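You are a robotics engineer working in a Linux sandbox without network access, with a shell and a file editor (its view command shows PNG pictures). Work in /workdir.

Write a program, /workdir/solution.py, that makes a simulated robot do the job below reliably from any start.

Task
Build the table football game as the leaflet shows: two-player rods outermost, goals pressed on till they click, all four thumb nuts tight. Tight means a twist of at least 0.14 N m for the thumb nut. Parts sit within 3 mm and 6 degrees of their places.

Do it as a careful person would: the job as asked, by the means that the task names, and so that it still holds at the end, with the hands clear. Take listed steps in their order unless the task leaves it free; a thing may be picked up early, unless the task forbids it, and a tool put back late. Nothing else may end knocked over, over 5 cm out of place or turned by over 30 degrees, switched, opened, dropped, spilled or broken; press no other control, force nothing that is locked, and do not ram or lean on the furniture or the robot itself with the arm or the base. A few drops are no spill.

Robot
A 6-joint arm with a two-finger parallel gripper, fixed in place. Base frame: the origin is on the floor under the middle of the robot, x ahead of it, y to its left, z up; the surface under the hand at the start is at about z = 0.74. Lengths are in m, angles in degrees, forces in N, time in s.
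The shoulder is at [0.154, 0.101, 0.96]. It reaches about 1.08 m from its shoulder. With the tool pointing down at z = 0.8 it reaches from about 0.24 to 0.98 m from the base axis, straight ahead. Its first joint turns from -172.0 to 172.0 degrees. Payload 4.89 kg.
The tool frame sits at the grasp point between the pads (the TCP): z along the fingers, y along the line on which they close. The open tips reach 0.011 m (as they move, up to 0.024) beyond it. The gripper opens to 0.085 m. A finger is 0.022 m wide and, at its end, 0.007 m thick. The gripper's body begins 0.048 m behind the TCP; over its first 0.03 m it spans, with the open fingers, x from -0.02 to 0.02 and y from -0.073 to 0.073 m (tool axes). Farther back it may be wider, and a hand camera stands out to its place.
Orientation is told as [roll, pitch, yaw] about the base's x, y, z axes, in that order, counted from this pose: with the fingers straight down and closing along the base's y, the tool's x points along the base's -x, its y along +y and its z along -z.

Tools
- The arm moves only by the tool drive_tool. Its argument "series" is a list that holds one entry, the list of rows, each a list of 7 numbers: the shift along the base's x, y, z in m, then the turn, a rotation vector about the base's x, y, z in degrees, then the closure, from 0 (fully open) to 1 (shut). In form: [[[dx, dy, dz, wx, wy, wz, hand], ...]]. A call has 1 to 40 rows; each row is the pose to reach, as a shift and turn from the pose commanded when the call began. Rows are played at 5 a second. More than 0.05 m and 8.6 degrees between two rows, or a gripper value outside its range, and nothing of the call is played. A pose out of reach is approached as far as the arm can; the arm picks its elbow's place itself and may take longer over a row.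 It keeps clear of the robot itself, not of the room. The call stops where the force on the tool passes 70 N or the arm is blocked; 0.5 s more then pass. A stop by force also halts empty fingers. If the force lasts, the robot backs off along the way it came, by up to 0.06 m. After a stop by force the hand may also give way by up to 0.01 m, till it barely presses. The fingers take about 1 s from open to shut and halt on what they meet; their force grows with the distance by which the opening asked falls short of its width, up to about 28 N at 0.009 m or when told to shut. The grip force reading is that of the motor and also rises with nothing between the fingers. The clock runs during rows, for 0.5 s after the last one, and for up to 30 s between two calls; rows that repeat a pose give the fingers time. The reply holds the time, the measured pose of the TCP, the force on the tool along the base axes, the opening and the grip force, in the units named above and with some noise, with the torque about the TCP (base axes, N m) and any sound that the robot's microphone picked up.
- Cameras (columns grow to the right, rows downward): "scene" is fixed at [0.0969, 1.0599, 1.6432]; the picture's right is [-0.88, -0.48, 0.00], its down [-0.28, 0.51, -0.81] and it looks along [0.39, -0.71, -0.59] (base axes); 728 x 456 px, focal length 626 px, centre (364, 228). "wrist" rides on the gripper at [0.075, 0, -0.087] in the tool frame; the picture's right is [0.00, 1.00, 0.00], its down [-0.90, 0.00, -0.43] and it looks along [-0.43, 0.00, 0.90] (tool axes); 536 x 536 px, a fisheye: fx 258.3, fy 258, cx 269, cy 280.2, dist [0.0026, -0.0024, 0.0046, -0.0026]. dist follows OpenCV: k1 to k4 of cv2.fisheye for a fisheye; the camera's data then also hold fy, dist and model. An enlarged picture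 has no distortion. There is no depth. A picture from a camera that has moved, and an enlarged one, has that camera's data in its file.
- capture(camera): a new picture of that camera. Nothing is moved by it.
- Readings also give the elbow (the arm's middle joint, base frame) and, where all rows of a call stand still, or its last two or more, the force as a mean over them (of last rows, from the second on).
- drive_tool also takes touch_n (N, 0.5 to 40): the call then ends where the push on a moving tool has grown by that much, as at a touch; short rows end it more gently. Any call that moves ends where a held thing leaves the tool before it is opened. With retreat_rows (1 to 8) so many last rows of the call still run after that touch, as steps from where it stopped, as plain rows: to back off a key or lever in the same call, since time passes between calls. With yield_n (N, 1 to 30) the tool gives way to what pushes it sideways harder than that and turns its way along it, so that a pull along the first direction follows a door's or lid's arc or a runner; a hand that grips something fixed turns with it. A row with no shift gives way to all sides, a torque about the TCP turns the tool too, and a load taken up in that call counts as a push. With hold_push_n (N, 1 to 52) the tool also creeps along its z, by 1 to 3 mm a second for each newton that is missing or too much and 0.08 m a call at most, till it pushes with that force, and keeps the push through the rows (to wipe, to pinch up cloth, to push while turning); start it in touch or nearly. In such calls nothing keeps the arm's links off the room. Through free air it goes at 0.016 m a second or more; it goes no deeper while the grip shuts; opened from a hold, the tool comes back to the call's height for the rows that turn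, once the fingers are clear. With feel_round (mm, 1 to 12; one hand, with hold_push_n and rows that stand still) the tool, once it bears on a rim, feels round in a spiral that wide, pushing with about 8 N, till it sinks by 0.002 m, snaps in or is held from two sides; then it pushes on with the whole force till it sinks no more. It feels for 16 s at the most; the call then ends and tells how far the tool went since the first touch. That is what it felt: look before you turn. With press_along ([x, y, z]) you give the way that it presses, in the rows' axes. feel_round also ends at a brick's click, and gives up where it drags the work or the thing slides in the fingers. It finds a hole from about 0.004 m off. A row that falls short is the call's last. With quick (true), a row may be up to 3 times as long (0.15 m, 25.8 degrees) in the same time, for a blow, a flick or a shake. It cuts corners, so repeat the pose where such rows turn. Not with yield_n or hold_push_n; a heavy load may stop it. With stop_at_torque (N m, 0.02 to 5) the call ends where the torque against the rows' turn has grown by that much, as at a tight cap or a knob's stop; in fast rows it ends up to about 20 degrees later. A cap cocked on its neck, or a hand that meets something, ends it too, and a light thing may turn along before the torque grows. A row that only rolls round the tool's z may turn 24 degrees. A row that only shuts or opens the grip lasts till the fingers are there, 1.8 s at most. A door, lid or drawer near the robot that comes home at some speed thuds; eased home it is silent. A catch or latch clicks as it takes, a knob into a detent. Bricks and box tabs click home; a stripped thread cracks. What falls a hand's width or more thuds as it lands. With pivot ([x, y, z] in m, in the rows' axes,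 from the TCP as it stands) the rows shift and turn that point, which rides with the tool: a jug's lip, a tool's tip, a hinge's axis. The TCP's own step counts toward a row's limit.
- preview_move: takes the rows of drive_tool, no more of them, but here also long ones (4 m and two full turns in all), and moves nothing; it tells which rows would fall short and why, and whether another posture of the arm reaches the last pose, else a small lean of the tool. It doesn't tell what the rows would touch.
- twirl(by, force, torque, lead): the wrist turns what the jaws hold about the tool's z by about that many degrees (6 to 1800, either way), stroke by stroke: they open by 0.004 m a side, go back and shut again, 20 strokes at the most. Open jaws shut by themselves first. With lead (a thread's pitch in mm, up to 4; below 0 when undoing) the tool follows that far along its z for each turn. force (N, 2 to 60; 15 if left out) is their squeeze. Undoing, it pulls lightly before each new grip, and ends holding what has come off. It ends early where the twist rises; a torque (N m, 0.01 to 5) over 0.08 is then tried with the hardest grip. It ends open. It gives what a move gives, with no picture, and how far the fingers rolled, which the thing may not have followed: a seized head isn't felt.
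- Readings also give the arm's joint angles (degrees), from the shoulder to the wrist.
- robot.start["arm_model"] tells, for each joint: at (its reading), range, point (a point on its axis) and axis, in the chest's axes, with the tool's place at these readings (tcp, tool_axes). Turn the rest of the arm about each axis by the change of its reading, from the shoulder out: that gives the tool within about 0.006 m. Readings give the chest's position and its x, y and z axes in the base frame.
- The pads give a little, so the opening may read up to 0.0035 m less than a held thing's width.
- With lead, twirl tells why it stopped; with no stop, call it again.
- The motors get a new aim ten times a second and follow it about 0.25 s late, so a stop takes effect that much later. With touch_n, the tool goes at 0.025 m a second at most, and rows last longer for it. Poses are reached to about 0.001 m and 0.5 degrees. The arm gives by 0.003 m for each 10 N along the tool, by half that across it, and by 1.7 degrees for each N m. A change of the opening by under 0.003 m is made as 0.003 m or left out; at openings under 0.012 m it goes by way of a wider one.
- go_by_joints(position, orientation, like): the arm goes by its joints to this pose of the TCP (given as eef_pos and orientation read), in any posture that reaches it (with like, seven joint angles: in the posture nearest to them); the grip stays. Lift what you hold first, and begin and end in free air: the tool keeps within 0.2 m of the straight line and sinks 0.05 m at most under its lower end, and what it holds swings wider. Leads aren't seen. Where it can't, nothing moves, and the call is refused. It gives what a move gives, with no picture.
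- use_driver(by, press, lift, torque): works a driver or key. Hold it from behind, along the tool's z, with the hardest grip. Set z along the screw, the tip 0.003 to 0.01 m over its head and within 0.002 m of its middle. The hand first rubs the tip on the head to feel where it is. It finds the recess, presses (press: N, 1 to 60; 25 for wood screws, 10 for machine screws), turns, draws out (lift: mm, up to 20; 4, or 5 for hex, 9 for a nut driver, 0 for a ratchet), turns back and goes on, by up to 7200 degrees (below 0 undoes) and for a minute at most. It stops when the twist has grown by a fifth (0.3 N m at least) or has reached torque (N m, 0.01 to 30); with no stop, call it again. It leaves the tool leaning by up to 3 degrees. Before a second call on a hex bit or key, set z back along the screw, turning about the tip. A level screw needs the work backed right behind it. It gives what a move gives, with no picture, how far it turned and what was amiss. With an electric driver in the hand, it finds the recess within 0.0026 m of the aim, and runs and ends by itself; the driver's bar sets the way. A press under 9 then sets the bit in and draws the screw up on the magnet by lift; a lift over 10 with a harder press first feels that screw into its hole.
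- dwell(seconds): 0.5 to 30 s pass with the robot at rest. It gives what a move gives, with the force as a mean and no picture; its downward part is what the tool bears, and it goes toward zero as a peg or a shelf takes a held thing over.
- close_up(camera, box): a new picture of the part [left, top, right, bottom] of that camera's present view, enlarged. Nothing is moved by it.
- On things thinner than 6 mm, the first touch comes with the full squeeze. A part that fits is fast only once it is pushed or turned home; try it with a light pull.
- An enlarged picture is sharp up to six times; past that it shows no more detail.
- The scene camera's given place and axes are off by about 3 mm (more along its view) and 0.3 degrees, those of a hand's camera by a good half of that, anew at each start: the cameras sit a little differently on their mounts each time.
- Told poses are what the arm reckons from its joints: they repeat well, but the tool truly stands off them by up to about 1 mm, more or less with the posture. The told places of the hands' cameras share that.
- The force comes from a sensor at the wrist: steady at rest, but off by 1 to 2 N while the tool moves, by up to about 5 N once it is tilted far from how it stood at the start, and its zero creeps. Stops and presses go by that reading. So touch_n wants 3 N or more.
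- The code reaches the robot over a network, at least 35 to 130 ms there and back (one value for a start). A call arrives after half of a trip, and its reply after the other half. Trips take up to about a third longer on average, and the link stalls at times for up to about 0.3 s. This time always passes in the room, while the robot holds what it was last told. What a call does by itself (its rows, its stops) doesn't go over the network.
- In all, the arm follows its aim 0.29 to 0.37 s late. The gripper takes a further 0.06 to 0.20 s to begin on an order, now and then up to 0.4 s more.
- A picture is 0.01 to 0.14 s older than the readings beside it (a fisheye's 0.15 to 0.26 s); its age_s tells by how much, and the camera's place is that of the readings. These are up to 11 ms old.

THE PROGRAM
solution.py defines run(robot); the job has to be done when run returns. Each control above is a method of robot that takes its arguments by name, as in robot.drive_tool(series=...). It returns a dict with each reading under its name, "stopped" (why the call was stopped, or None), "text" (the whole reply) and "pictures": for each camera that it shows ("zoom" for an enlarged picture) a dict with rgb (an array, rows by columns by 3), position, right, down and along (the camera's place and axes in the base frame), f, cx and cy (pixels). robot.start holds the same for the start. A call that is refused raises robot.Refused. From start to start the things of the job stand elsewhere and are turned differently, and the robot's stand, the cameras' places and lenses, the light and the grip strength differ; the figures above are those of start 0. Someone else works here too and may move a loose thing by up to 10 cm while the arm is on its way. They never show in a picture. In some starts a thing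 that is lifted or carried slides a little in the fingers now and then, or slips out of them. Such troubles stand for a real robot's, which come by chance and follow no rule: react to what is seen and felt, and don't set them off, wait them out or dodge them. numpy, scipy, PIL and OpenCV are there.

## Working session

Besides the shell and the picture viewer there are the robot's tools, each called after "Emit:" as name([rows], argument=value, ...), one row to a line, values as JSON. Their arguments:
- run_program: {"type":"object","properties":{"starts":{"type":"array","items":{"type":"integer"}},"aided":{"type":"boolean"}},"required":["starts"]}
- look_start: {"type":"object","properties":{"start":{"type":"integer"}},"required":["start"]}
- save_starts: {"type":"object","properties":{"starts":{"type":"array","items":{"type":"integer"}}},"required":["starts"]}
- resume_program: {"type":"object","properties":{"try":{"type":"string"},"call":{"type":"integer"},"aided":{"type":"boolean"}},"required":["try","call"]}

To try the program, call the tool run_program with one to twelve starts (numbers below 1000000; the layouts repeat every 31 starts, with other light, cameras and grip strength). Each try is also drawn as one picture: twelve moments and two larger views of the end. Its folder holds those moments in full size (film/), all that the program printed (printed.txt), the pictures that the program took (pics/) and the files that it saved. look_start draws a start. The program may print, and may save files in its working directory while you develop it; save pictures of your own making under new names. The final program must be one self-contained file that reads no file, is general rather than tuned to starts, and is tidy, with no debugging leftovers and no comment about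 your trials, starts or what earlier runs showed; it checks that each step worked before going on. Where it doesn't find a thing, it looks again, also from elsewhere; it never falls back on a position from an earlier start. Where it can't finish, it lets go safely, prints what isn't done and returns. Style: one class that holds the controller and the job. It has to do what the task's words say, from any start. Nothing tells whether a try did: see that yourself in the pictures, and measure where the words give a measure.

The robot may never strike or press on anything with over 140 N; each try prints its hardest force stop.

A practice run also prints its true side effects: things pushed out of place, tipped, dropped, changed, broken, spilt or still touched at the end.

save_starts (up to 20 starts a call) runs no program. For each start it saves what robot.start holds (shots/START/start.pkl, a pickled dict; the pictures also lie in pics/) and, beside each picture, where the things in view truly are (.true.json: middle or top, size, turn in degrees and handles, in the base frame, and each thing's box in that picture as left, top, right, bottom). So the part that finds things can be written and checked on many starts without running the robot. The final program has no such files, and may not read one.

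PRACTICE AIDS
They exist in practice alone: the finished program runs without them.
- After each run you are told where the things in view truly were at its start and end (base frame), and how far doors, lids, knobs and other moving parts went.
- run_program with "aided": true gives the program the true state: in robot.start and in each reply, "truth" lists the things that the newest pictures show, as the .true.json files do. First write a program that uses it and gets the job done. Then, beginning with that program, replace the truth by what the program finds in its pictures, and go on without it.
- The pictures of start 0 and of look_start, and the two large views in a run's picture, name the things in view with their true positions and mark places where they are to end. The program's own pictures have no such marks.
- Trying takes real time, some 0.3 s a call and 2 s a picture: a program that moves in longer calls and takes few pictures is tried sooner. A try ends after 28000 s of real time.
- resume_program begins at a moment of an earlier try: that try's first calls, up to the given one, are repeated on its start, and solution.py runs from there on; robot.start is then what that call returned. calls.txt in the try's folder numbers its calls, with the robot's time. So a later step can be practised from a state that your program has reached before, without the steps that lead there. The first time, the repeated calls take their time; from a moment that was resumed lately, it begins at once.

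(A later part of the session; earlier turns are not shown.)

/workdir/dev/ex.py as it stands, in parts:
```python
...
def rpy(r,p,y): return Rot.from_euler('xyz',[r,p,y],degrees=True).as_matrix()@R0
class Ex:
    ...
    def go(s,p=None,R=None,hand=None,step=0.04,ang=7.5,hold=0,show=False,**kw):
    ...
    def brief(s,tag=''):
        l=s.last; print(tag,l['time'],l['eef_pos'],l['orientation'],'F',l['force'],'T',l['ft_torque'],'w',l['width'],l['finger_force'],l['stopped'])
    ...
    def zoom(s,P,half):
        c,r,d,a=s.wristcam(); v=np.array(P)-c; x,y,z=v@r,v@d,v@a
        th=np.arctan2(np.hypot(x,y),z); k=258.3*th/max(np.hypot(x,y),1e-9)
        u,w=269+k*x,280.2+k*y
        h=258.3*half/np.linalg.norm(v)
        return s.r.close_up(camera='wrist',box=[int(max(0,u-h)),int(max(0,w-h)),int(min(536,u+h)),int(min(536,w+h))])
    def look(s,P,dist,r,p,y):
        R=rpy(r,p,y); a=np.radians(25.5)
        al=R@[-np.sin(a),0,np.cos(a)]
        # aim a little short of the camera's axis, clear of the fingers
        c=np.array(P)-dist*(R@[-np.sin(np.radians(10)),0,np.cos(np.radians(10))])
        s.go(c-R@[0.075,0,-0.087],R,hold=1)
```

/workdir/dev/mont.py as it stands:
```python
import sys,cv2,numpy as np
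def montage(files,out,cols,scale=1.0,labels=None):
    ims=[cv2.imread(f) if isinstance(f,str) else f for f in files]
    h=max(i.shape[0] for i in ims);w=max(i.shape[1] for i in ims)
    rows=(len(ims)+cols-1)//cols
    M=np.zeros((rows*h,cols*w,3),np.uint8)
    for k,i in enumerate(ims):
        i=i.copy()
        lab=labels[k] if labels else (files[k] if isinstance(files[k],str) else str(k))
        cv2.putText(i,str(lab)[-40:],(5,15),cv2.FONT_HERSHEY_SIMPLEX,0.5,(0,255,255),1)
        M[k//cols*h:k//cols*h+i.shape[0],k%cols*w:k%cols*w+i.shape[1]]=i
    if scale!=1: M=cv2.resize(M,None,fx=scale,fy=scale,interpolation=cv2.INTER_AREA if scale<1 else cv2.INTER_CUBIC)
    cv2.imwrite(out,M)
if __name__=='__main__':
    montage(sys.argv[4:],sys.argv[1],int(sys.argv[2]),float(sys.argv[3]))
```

View /workdir/dev/m1.png

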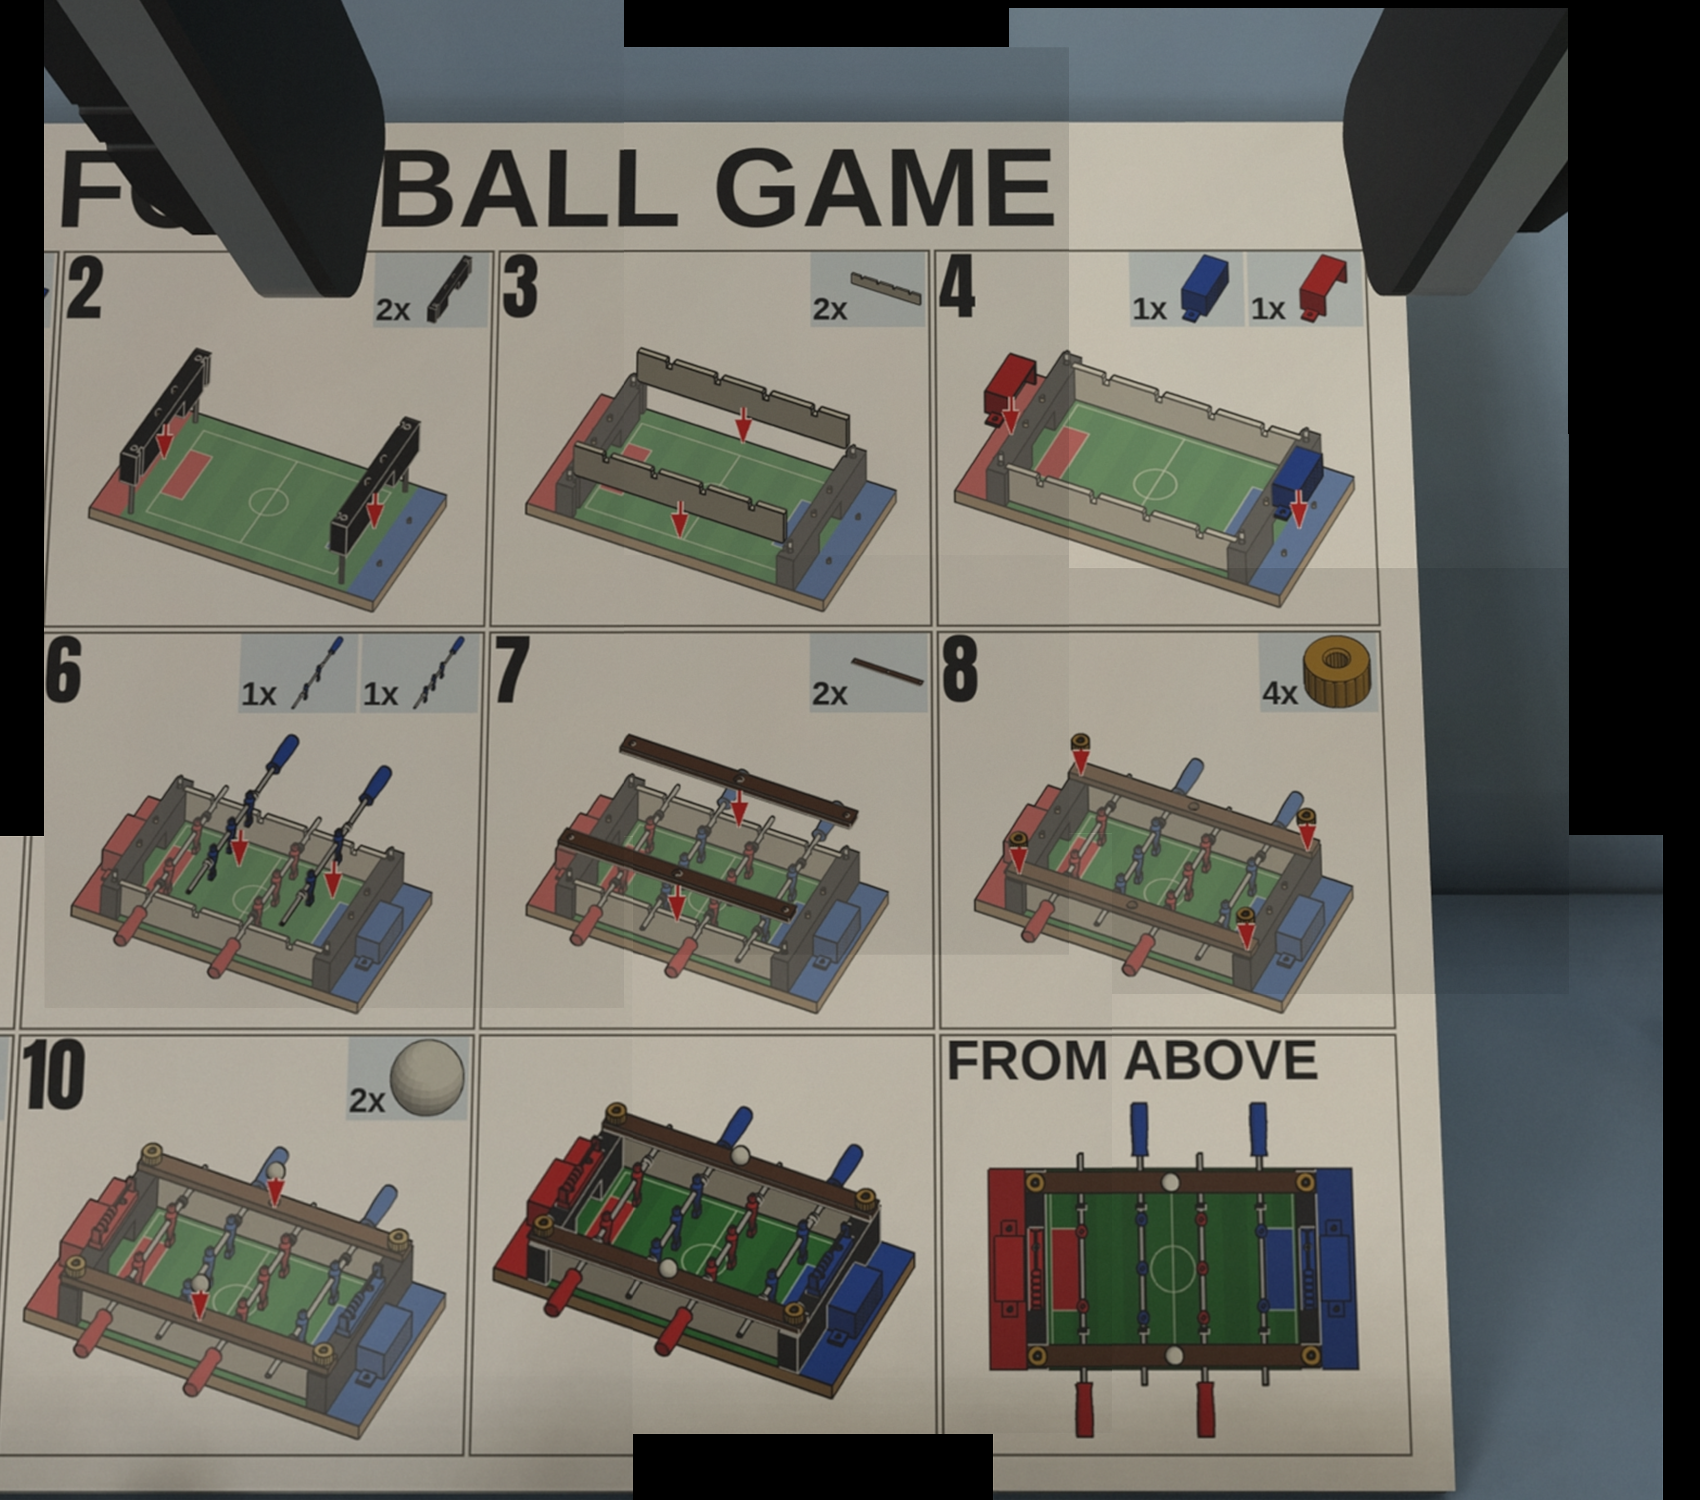

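```bash
cd /workdir && python3 - <<'E'
import cv2,numpy as np
a=cv2.imread('dev/m1.png'); b=cv2.imread('dev/m2.png')
A=cv2.resize(a[1080:1450,960:1400],None,fx=2,fy=2,interpolation=cv2.INTER_CUBIC)
print(b.shape)
cv2.imwrite('dev/m3.png',A)
cv2.imwrite('dev/m2.png',b[200:1500,200:1200])
E
```

```text
(1500, 1700, 3)
```

View /workdir/dev/m2.png

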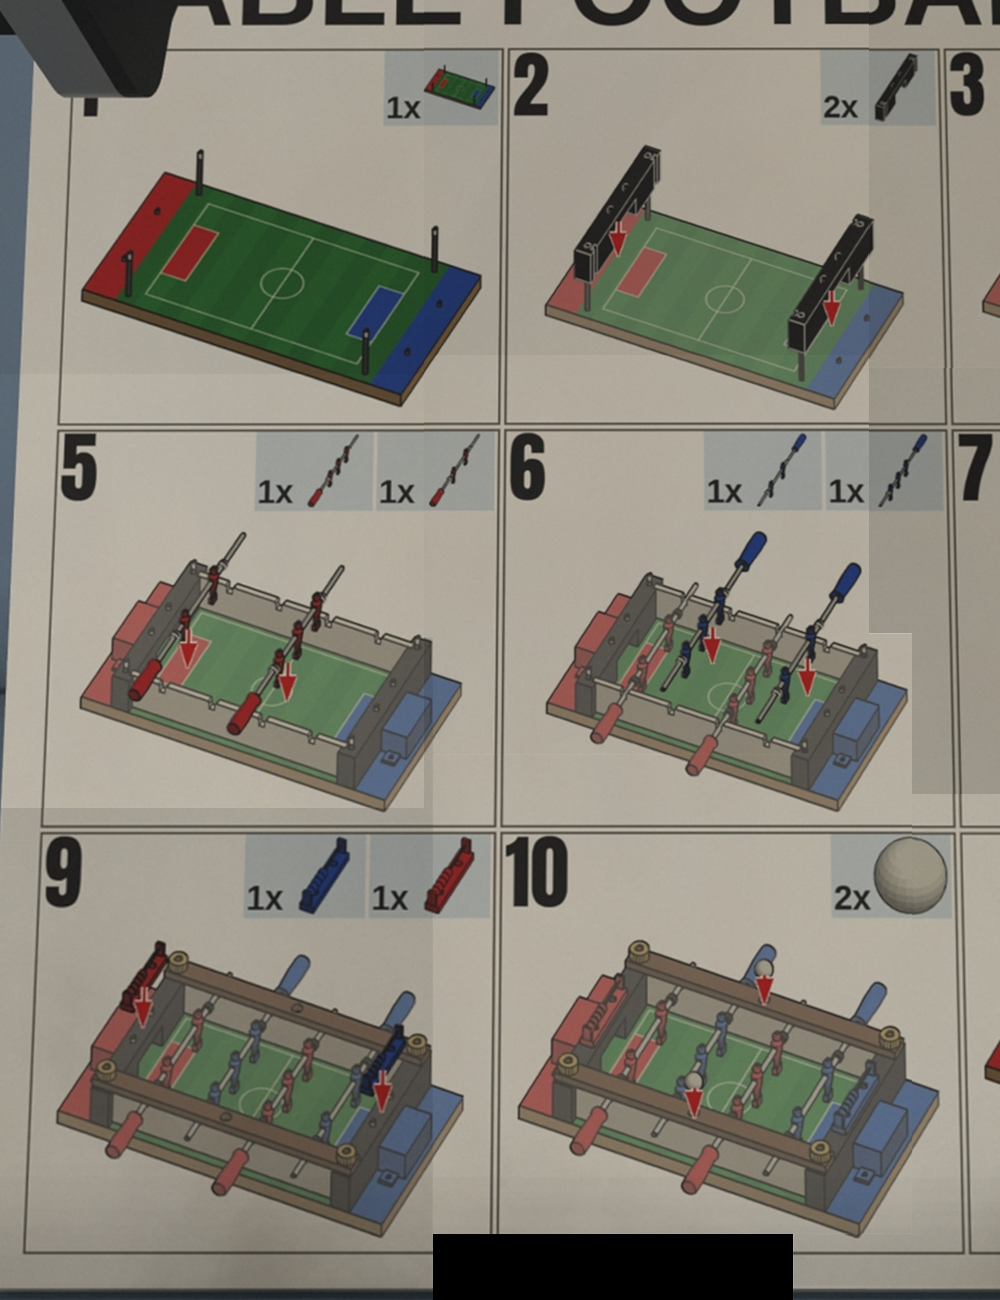

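View /workdir/dev/m3.png

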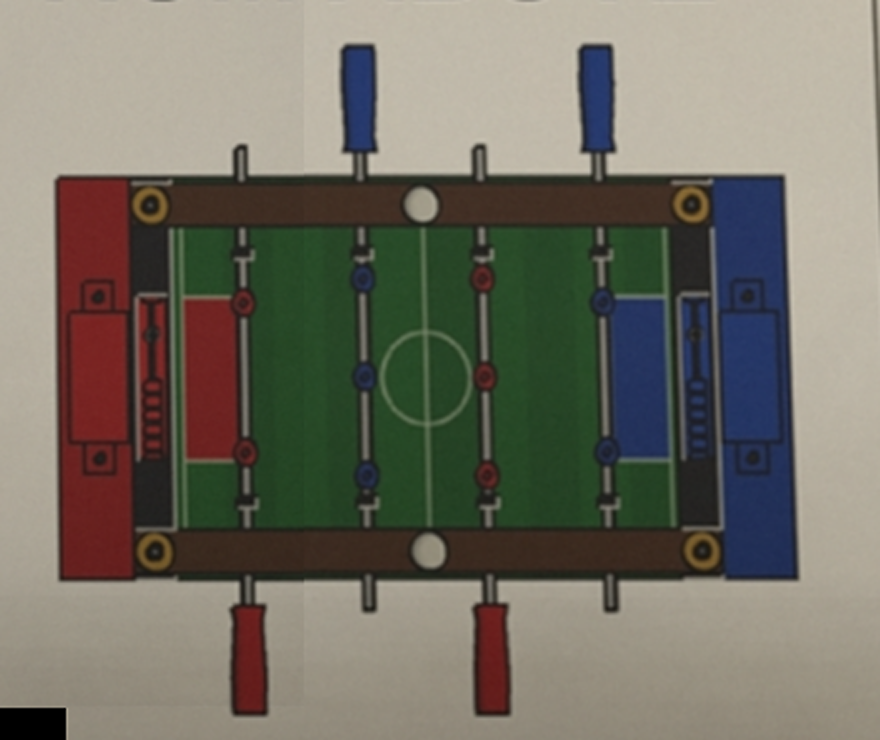

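```bash
cd /workdir && cat > solution.py <<'E'
import sys; sys.path.insert(0,'/workdir/dev')
from ex import *
def run(robot):
    e=Ex(robot)
    def view(tag,P,half,views,dist=0.22,more=()):
        for (p,y) in views:
            e.look(P,dist,0,p,y); e.brief(tag)
            e.zoom(P,half)
            for Q,h in more: e.zoom(Q,h)
    e.go([0.5,-0.13,1.0])
    c=np.array([0.49,-0.129,0.78]); u=np.array([-np.sin(np.radians(156)),np.cos(np.radians(156)),0])
    view('endwall',c,0.11,[(10,-24),(-30,-24),(20,156-180)],more=[(c+0.088*u,0.025),(c-0.088*u,0.025),(c,0.04)])
    view('endwall',c,0.11,[(10,66),(-30,150)],more=[(c+0.088*u,0.025),(c-0.088*u,0.025),(c,0.04)])
    e.go(e.p+[0,0,0.05],rpy(0,0,60))
    c=np.array([0.359,0.271,0.757])
    e.go([0.42,0.2,1.0])
    view('goal',c,0.06,[(10,43),(-30,133),(-30,43),(10,-47)])
    c=np.array([0.487,0.428,0.753])
    view('score',c,0.05,[(10,16),(-30,16),(-30,106)])
    c=np.array([0.667,0.443,0.771])
    view('rodloose',c,0.16,[(10,0),(-30,90),(10,90)],dist=0.28)
    c=np.array([0.626,0.15,0.78])
    view('rods',c,0.16,[(10,90),(-25,90),(10,0),(-25,0)],dist=0.28)
    c=np.array([0.68,-0.15,0.76])
    view('base',c,0.21,[(10,0),(-20,0)],dist=0.33)
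    c=np.array([0.63,-0.63,0.77])
    view('rack',c,0.18,[(10,-13),(10,-103),(-25,-103)],dist=0.28)
E
```

```text
(no output)
```

Emit:
run_program(starts=[0])

```text
start 0: the program ran to its end; ended at 81 s after 66 calls; force stops 0; side effects: none; picture: runs/005_start0/film.png
truly, at the start (base frame, m): end wall middle [0.977, -0.25, 0.768], turned 8.0 degrees; side wall middle [0.644, -0.556, 0.773], turned -13.0 degrees; top rail middle [0.62, -0.663, 0.769], turned -13.0 degrees; red score bar middle [0.654, 0.386, 0.753], turned 87.0 degrees; small white ball middle [0.81, 0.277, 0.75], turned 122.0 degrees; end wall middle [0.49, -0.129, 0.768], turned 156.0 degrees; side wall middle [0.632, -0.61, 0.773], turned -13.0 degrees; top rail middle [0.608, -0.716, 0.769], turned -13.0 degrees; blue score bar middle [0.487, 0.428, 0.753], turned -164.0 degrees; small white ball middle [0.785, 0.382, 0.762], turned -95.0 degrees; red two-player rod middle [0.626, 0.142, 0.78], turned -86.0 degrees; blue three-player rod middle [0.62, 0.242, 0.78], turned -86.0 degrees; red three-player rod middle [0.629, 0.092, 0.78], turned -86.0 degrees; blue two-player rod middle [0.667, 0.443, 0.771], turned -92.0 degrees; red goal middle [0.359, 0.271, 0.757], turned 43.0 degrees; blue goal middle [0.669, 0.311, 0.757], turned -88.0 degrees
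truly, at the end (base frame, m): end wall middle [0.977, -0.25, 0.768], turned 8.0 degrees; side wall middle [0.644, -0.556, 0.773], turned -13.0 degrees; top rail middle [0.62, -0.663, 0.769], turned -13.0 degrees; red score bar middle [0.654, 0.386, 0.753], turned 87.0 degrees; small white ball middle [0.81, 0.277, 0.75], turned 122.0 degrees; end wall middle [0.49, -0.129, 0.768], turned 156.0 degrees; side wall middle [0.632, -0.61, 0.773], turned -13.0 degrees; top rail middle [0.608, -0.716, 0.769], turned -13.0 degrees; blue score bar middle [0.487, 0.428, 0.753], turned -164.0 degrees; small white ball middle [0.785, 0.382, 0.762], turned -95.0 degrees; red two-player rod middle [0.626, 0.142, 0.78], turned -86.0 degrees; blue three-player rod middle [0.62, 0.242, 0.78], turned -86.0 degrees; red three-player rod middle [0.629, 0.092, 0.78], turned -86.0 degrees; blue two-player rod middle [0.667, 0.443, 0.771], turned -92.0 degrees; red goal middle [0.359, 0.271, 0.757], turned 43.0 degrees; blue goal middle [0.669, 0.311, 0.757], turned -88.0 degrees
611, 0.8894] [-0.1, 20.0, -24.1] F [-0.5, -0.2, 0.3] T [0.01, -0.08, 0.0] w 0.0853 0.2 None
endwall 13.1 [0.5138, -0.0753, 0.9009] [0.1, 9.9, 66.1] F [-0.1, -0.2, 0.0] T [0.03, -0.01, 0.01] w 0.0853 0.0 None
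endwall 17.1 [0.5191, -0.1385, 0.9098] [3.1, -27.2, 141.8] F [-0.5, -0.1, -0.1] T [0.02, -0.06, -0.01] w 0.0853 0.0 None
goal 25.8 [0.4025, 0.3177, 0.8772] [-2.4, 12.3, 35.8] F [0.0, -0.1, -0.2] T [0.0, -0.02, 0.02] w 0.0853 0.1 None
goal 29.5 [0.3825, 0.2538, 0.8872] [3.1, -27.2, 124.9] F [-0.7, 0.0, -0.1] T [0.01, -0.08, -0.03] w 0.0853 0.1 None
goal 33.1 [0.3355, 0.2549, 0.8874] [3.0, -27.3, 34.7] F [0.4, -0.7, -0.6] T [0.13, 0.04, 0.03] w 0.0853 0.0 None
goal 36.8 [0.4001, 0.2347, 0.8779] [-2.4, 12.6, -54.2] F [-0.4, -0.2, 0.0] T [-0.02, -0.07, -0.02] w 0.0853 0.0 None
score 39.7 [0.5439, 0.4507, 0.8736] [-2.5, 12.5, 8.8] F [0.3, -0.3, 0.3] T [0.04, 0.01, -0.01] w 0.0853 0.0 None
score 42.1 [0.4559, 0.4254, 0.883] [3.3, -27.4, 8.1] F [0.7, -0.7, -0.8] T [0.11, 0.07, 0.06] w 0.0853 0.0 None
score 45.6 [0.4966, 0.4031, 0.883] [2.9, -27.3, 98.1] F [-0.8, -0.3, -0.2] T [0.02, -0.07, -0.05] w 0.0853 0.1 None
rodloose 49.7 [0.7258, 0.45, 0.9517] [-2.3, 12.4, -7.3] F [-0.6, 0.3, 0.1] T [-0.03, -0.11, 0.02] w 0.0853 0.1 None
rodloose 53.5 [0.6675, 0.3776, 0.9471] [2.8, -27.4, 82.1] F [-0.2, -0.2, -0.3] T [0.04, 0.0, -0.03] w 0.0853 0.1 None
rodloose 55.8 [0.6677, 0.5086, 0.9517] [-2.6, 12.4, 82.6] F [0.2, -0.3, -0.4] T [0.04, 0.03, 0.0] w 0.0853 0.0 None
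rods 58.5 [0.6265, 0.2157, 0.9604] [-2.6, 12.3, 82.6] F [0.1, 0.1, 0.2] T [-0.01, 0.02, -0.01] w 0.0853 0.1 None
rods 60.7 [0.6268, 0.1006, 0.9616] [2.1, -22.3, 82.4] F [-0.2, -0.3, -0.5] T [0.06, -0.03, -0.01] w 0.0853 0.1 None
rods 64.4 [0.6854, 0.1568, 0.9612] [-2.4, 12.5, -7.4] F [-0.3, -0.1, 0.0] T [-0.01, -0.06, 0.0] w 0.0853 0.1 None
rods 66.5 [0.5711, 0.1566, 0.9616] [2.3, -22.3, -7.7] F [0.7, -0.2, -0.4] T [0.06, 0.08, 0.01] w 0.0853 0.1 None
base 69.5 [0.7396, -0.1433, 0.9902] [-2.4, 12.4, -7.1] F [-0.1, -0.1, 0.1] T [0.0, -0.03, 0.0] w 0.0853 0.0 None
base 71.4 [0.6158, -0.1431, 0.9891] [1.3, -17.3, -7.3] F [0.5, -0.5, -0.1] T [0.09, 0.07, 0.0] w 0.0853 0.1 None
rack 74.9 [0.6805, -0.5887, 0.954] [-1.7, 9.4, -19.1] F [-0.3, -0.3, 0.0] T [0.06, -0.04, 0.0] w 0.0853 0.1 None
rack 78.4 [0.61, -0.6323, 0.9541] [-1.9, 9.4, -108.9] F [0.2, -0.2, -0.1] T [0.03, 0.05, 0.0] w 0.0853 0.1 None
rack 80.5 [0.6355, -0.521, 0.9551] [2.3, -25.3, -109.4] F [0.1, -0.2, 0.4] T [0.04, -0.03, 0.0] w 0.0853 0.1 None
```

```bash
cd /workdir && ls runs/005_start0/pics/*.png | xargs -n1 basename | tr '\n' ' '; f=($(ls runs/005_start0/pics/*zoom.png)); python3 dev/mont.py dev/m1.png 4 0.85 ${f[@]:0:12};  python3 dev/mont.py dev/m2.png 4 0.85 ${f[@]:12:8}; python3 dev/mont.py dev/m3.png 4 0.85 ${f[@]:20:10};python3 dev/mont.py dev/m4.png 3 1 ${f[@]:30:9}
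```

```text
000_scene.png 000_wrist.png 003_zoom.png 004_zoom.png 005_zoom.png 006_zoom.png 009_zoom.png 010_zoom.png 011_zoom.png 012_zoom.png 014_zoom.png 015_zoom.png 016_zoom.png 017_zoom.png 020_zoom.png 021_zoom.png 022_zoom.png 023_zoom.png 025_zoom.png 026_zoom.png 027_zoom.png 028_zoom.png 033_zoom.png 036_zoom.png 038_zoom.png 041_zoom.png 043_zoom.png 046_zoom.png 048_zoom.png 051_zoom.png 053_zoom.png 056_zoom.png 058_zoom.png 060_zoom.png 063_zoom.png 065_zoom.png 068_zoom.png 070_zoom.png 073_zoom.png 075_zoom.png 078_zoom.png 
```

View /workdir/dev/m1.png

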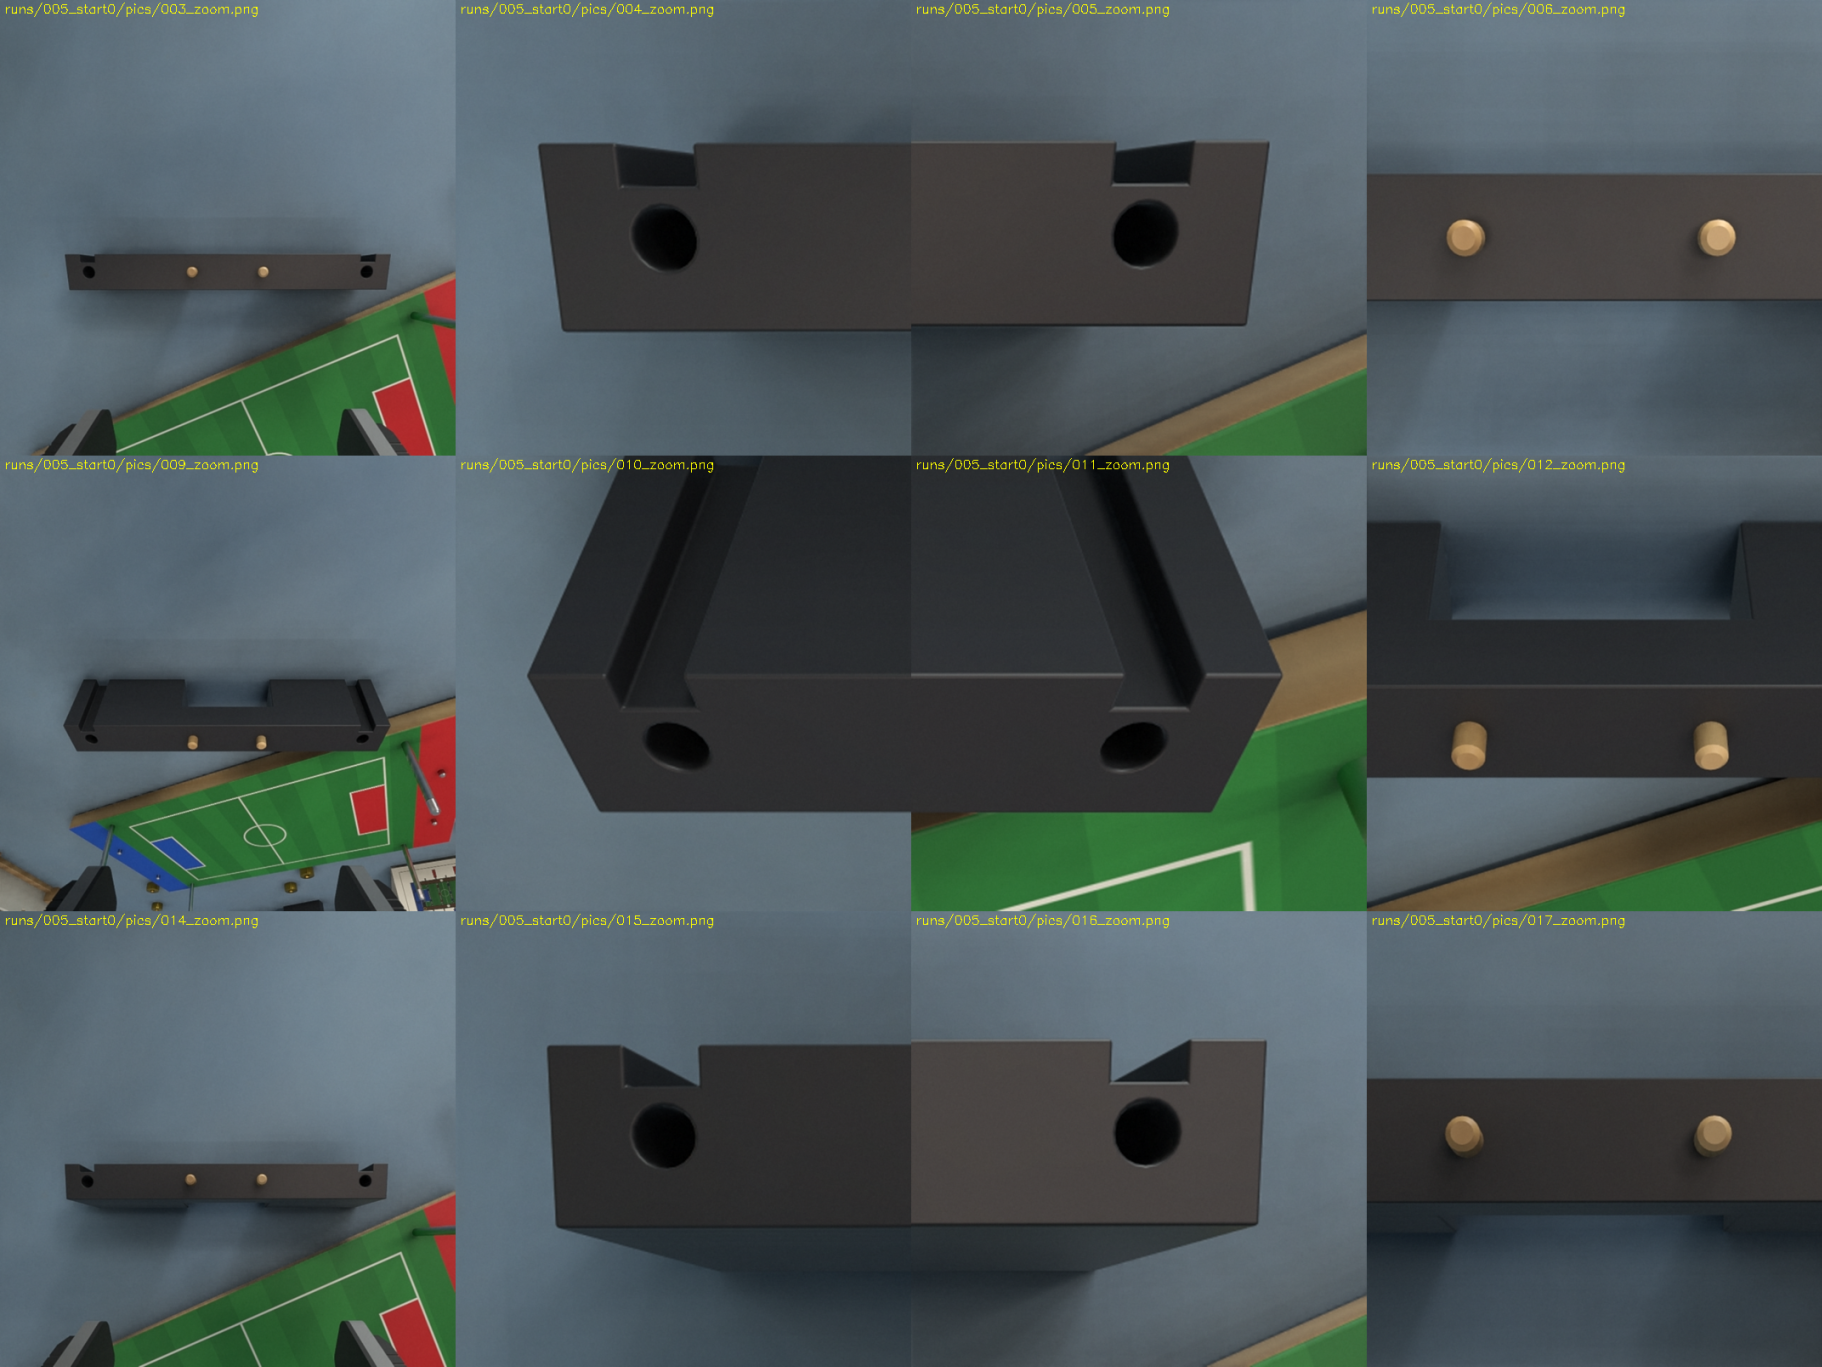

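View /workdir/dev/m3.png

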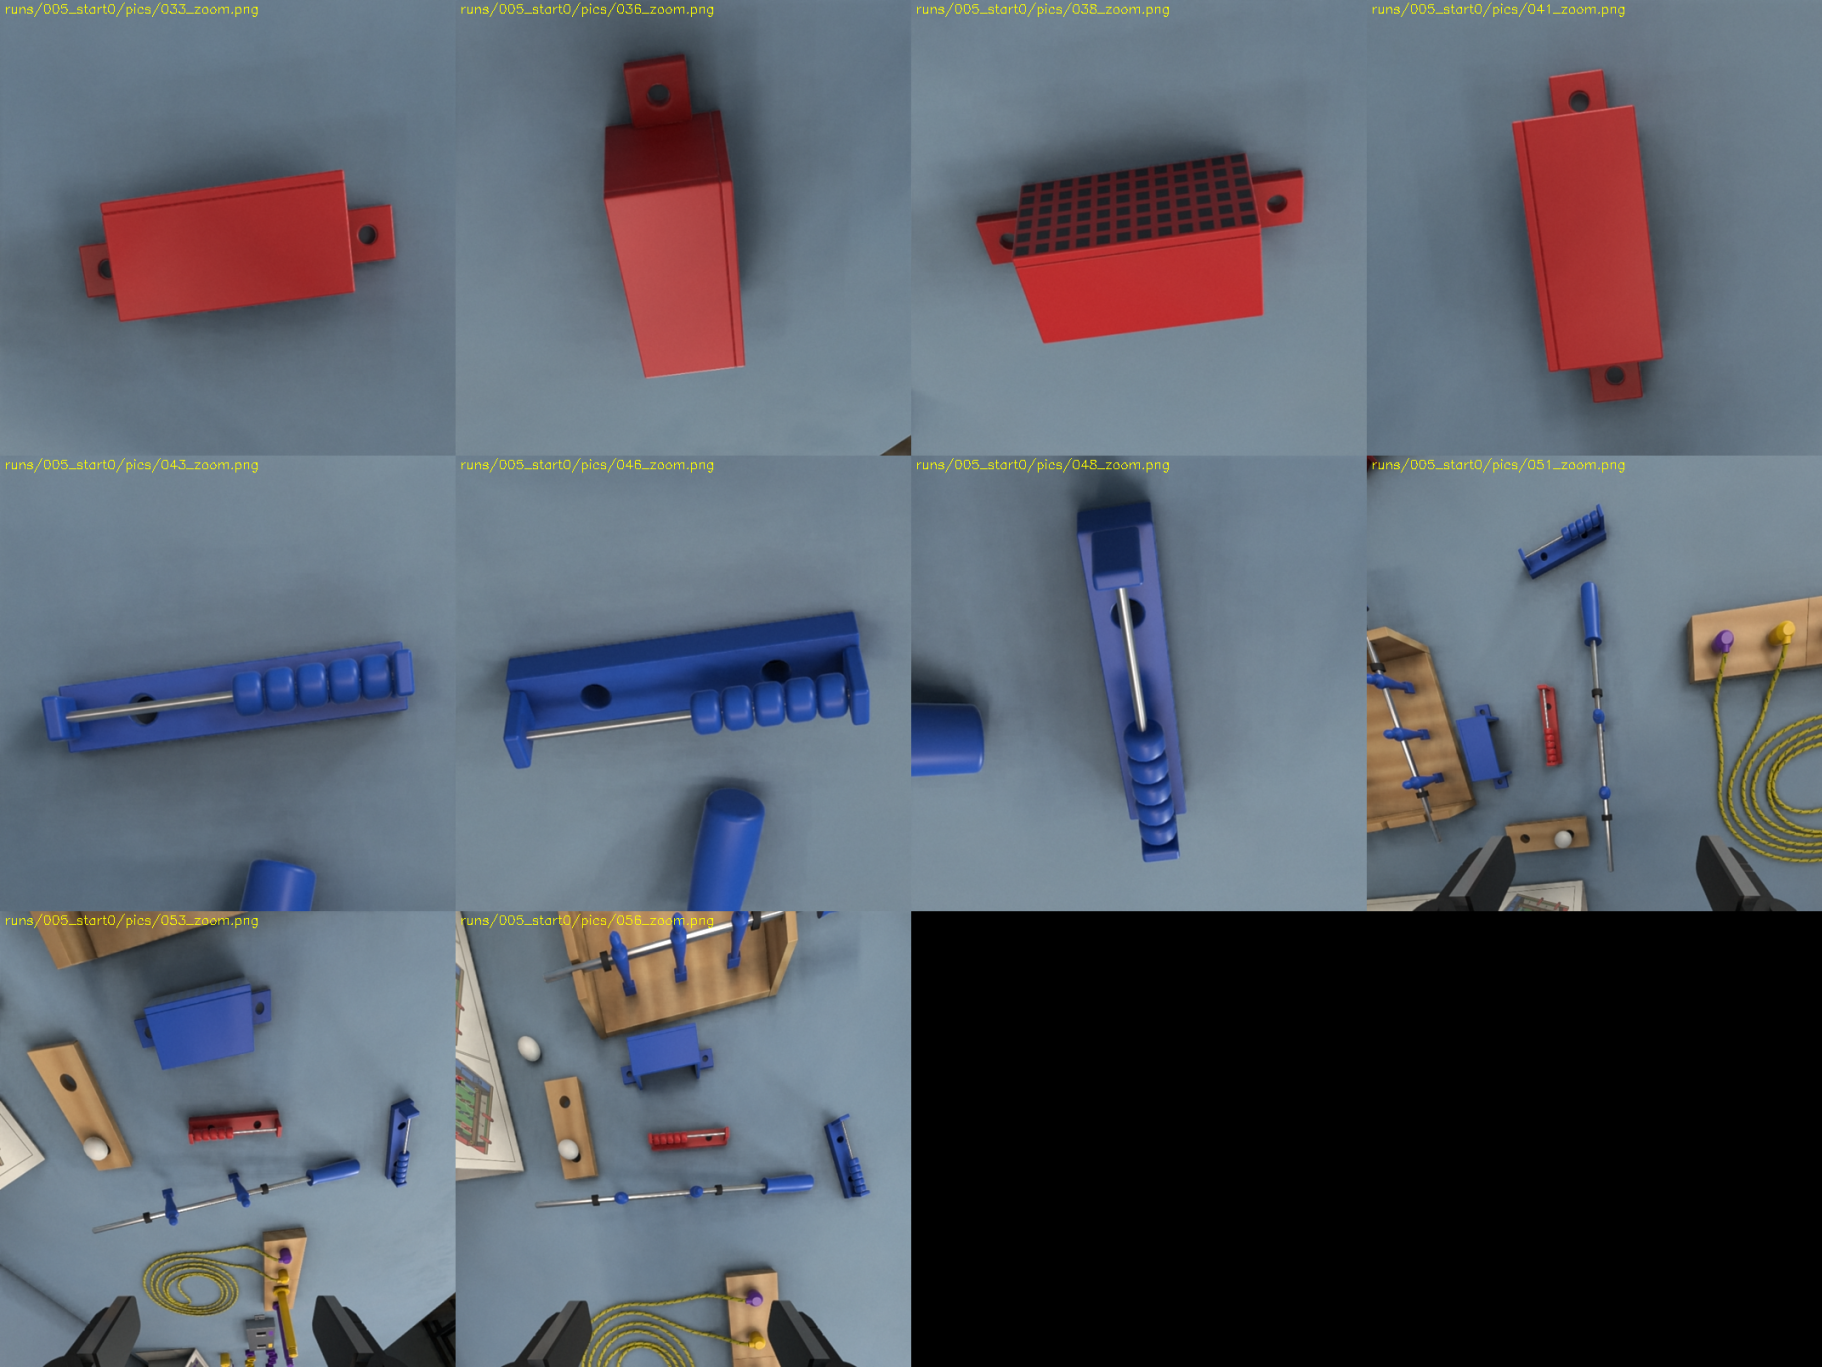

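View /workdir/dev/m4.png

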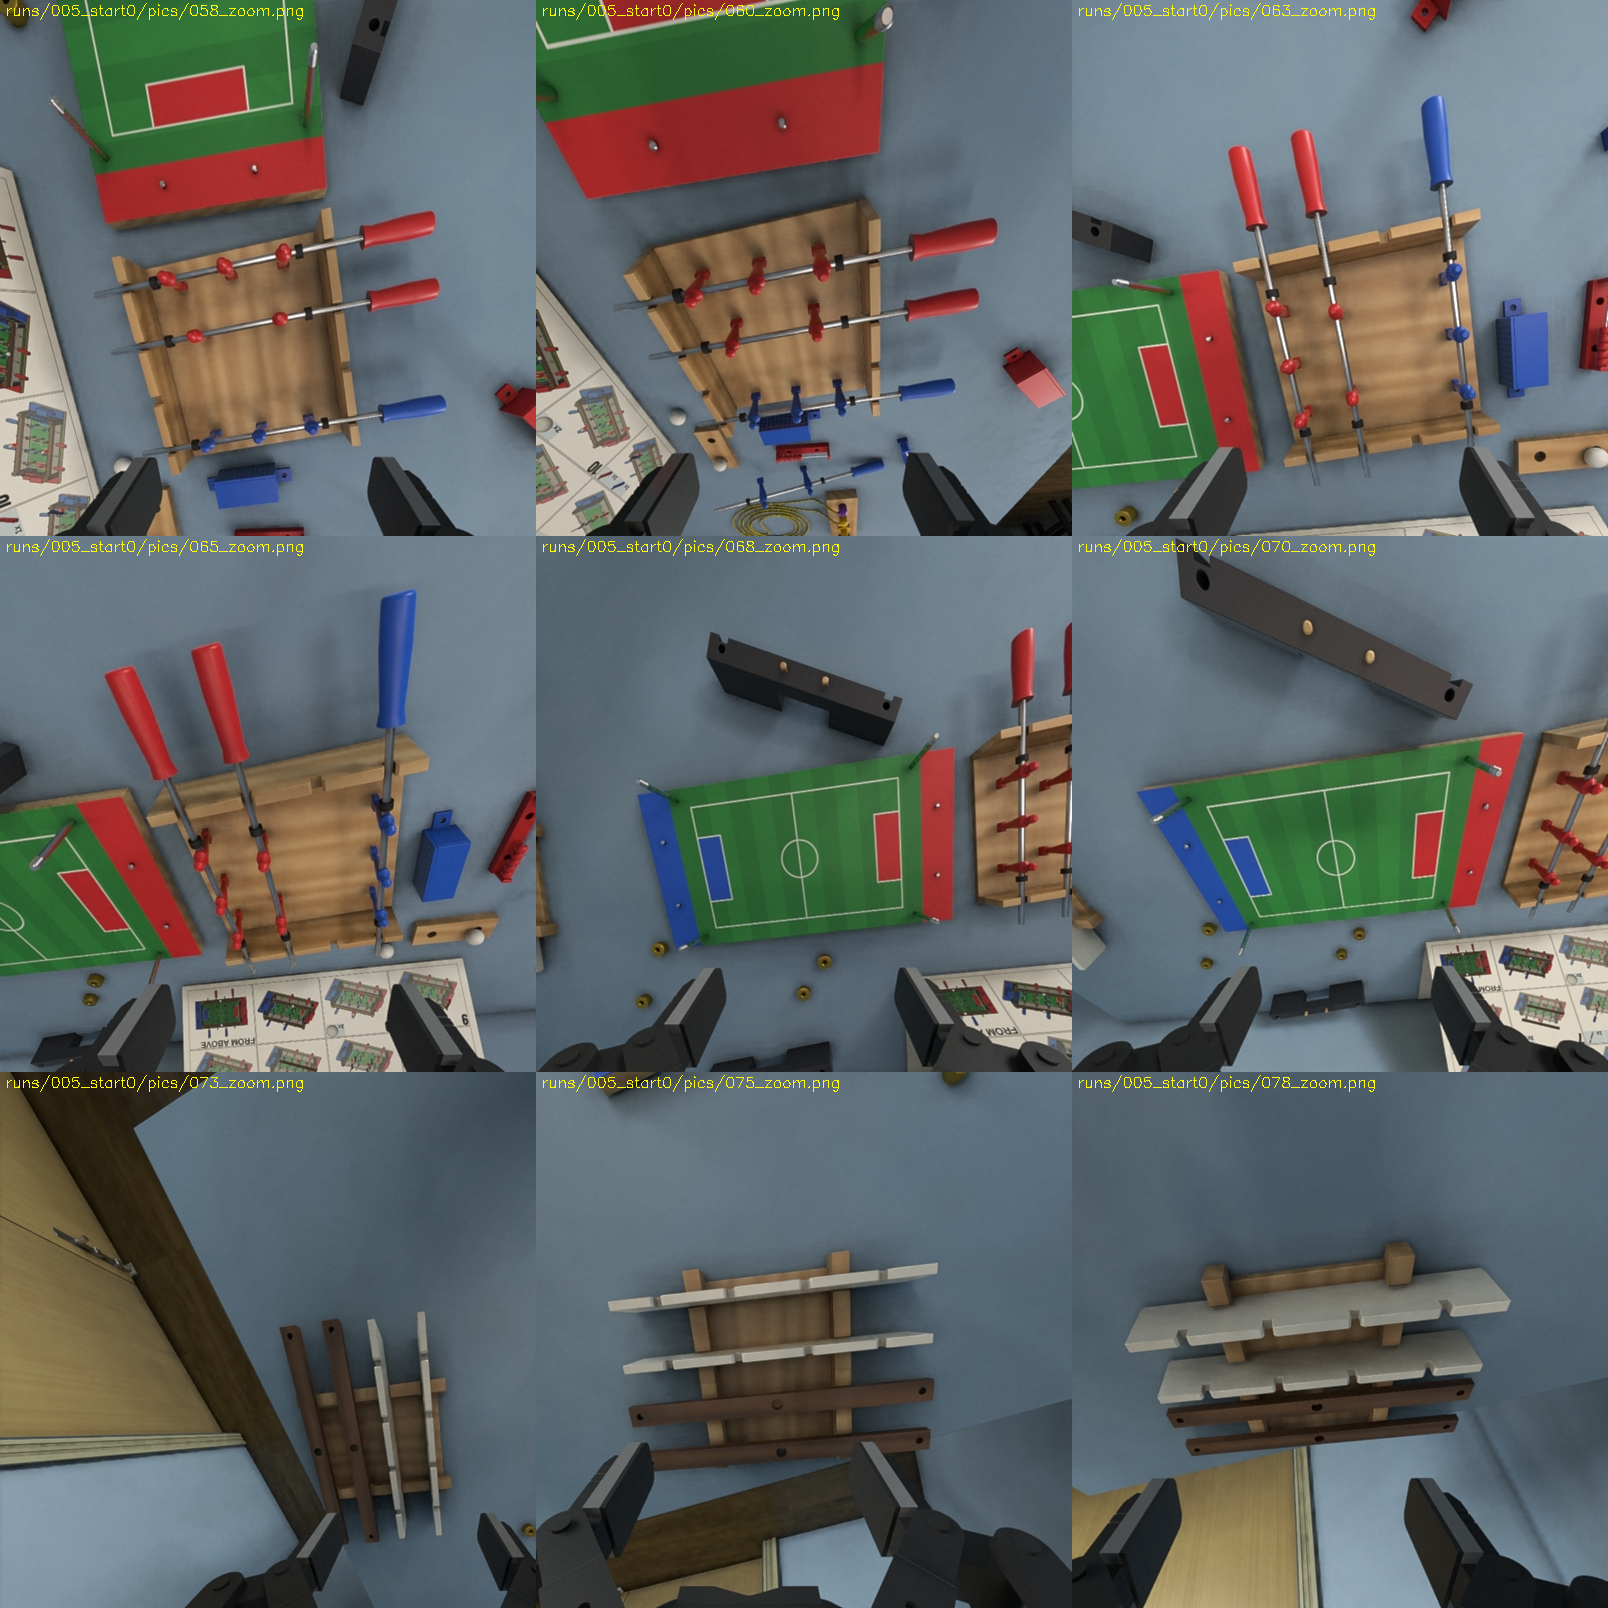

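```bash
cd /workdir && python3 -c "import torch" ; python3 -c "import numba"; python3 --version; which gcc g++ cc; cat > solution.py <<'E'
import sys,time; sys.path.insert(0,'/workdir/dev')
from ex import *
def run(robot):
    e=Ex(robot); t0=time.time()
    c=np.array([0.68,-0.155,0.755])
    e.go([0.6,-0.15,1.0])
    for (r,p,y,d) in [(0,15,0,.3),(0,-15,0,.3),(15,10,45,.3),(0,15,90,.3),(-15,0,130,.3),(0,0,90,.22),(0,0,0,.22),(0,0,-90,.22),(0,15,-90,.3),(15,0,-135,.3),(0,15,-180,.3),(0,0,-180,.22)]:
        if y==-90 and p==0 or y==-180: pass
        e.look(c,d,r,p,y); e.brief('base'); print('  cmd',e.p.round(4),(r,p,y), e.last['joint angles'])
        e.zoom(c,0.19 if d>0.25 else 0.13)
    print('real',time.time()-t0)
    e.go([0.68,-0.15,0.92],rpy(0,0,-90))
    e.go([0.68,-0.15,0.90],rpy(0,0,0)); e.brief('a')
    for k in range(4):
        e.last=robot.dwell(seconds=0.5); e.brief('dwell')
    for d in (0.0002,0.0002,0.0002,0.0002,0.0005,0.0005,-0.0005,-0.0005,-0.0005,-0.001):
        e.go(e.p+[d,d,0]); e.brief(str(e.p.round(4)))
    for a in (0.1,0.2,0.3,0.4,0.6,0.4,0.2,0.0):
        e.go(None,rpy(0,0,a)); e.brief(str(a))
    print('real',time.time()-t0)
E
```

```text
Python 3.13.15
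Traceback (most recent call last):
  File "<string>", line 1, in <module>
    import torch
ModuleNotFoundError: No module named 'torch'
Traceback (most recent call last):
  File "<string>", line 1, in <module>
    import numba
ModuleNotFoundError: No module named 'numba'
which: no gcc in (/usr/local/sbin:/usr/local/bin:/usr/sbin:/usr/bin:/sbin:/bin)
which: no g++ in (/usr/local/sbin:/usr/local/bin:/usr/sbin:/usr/bin:/sbin:/bin)
which: no cc in (/usr/local/sbin:/usr/local/bin:/usr/sbin:/usr/bin:/sbin:/bin)
```

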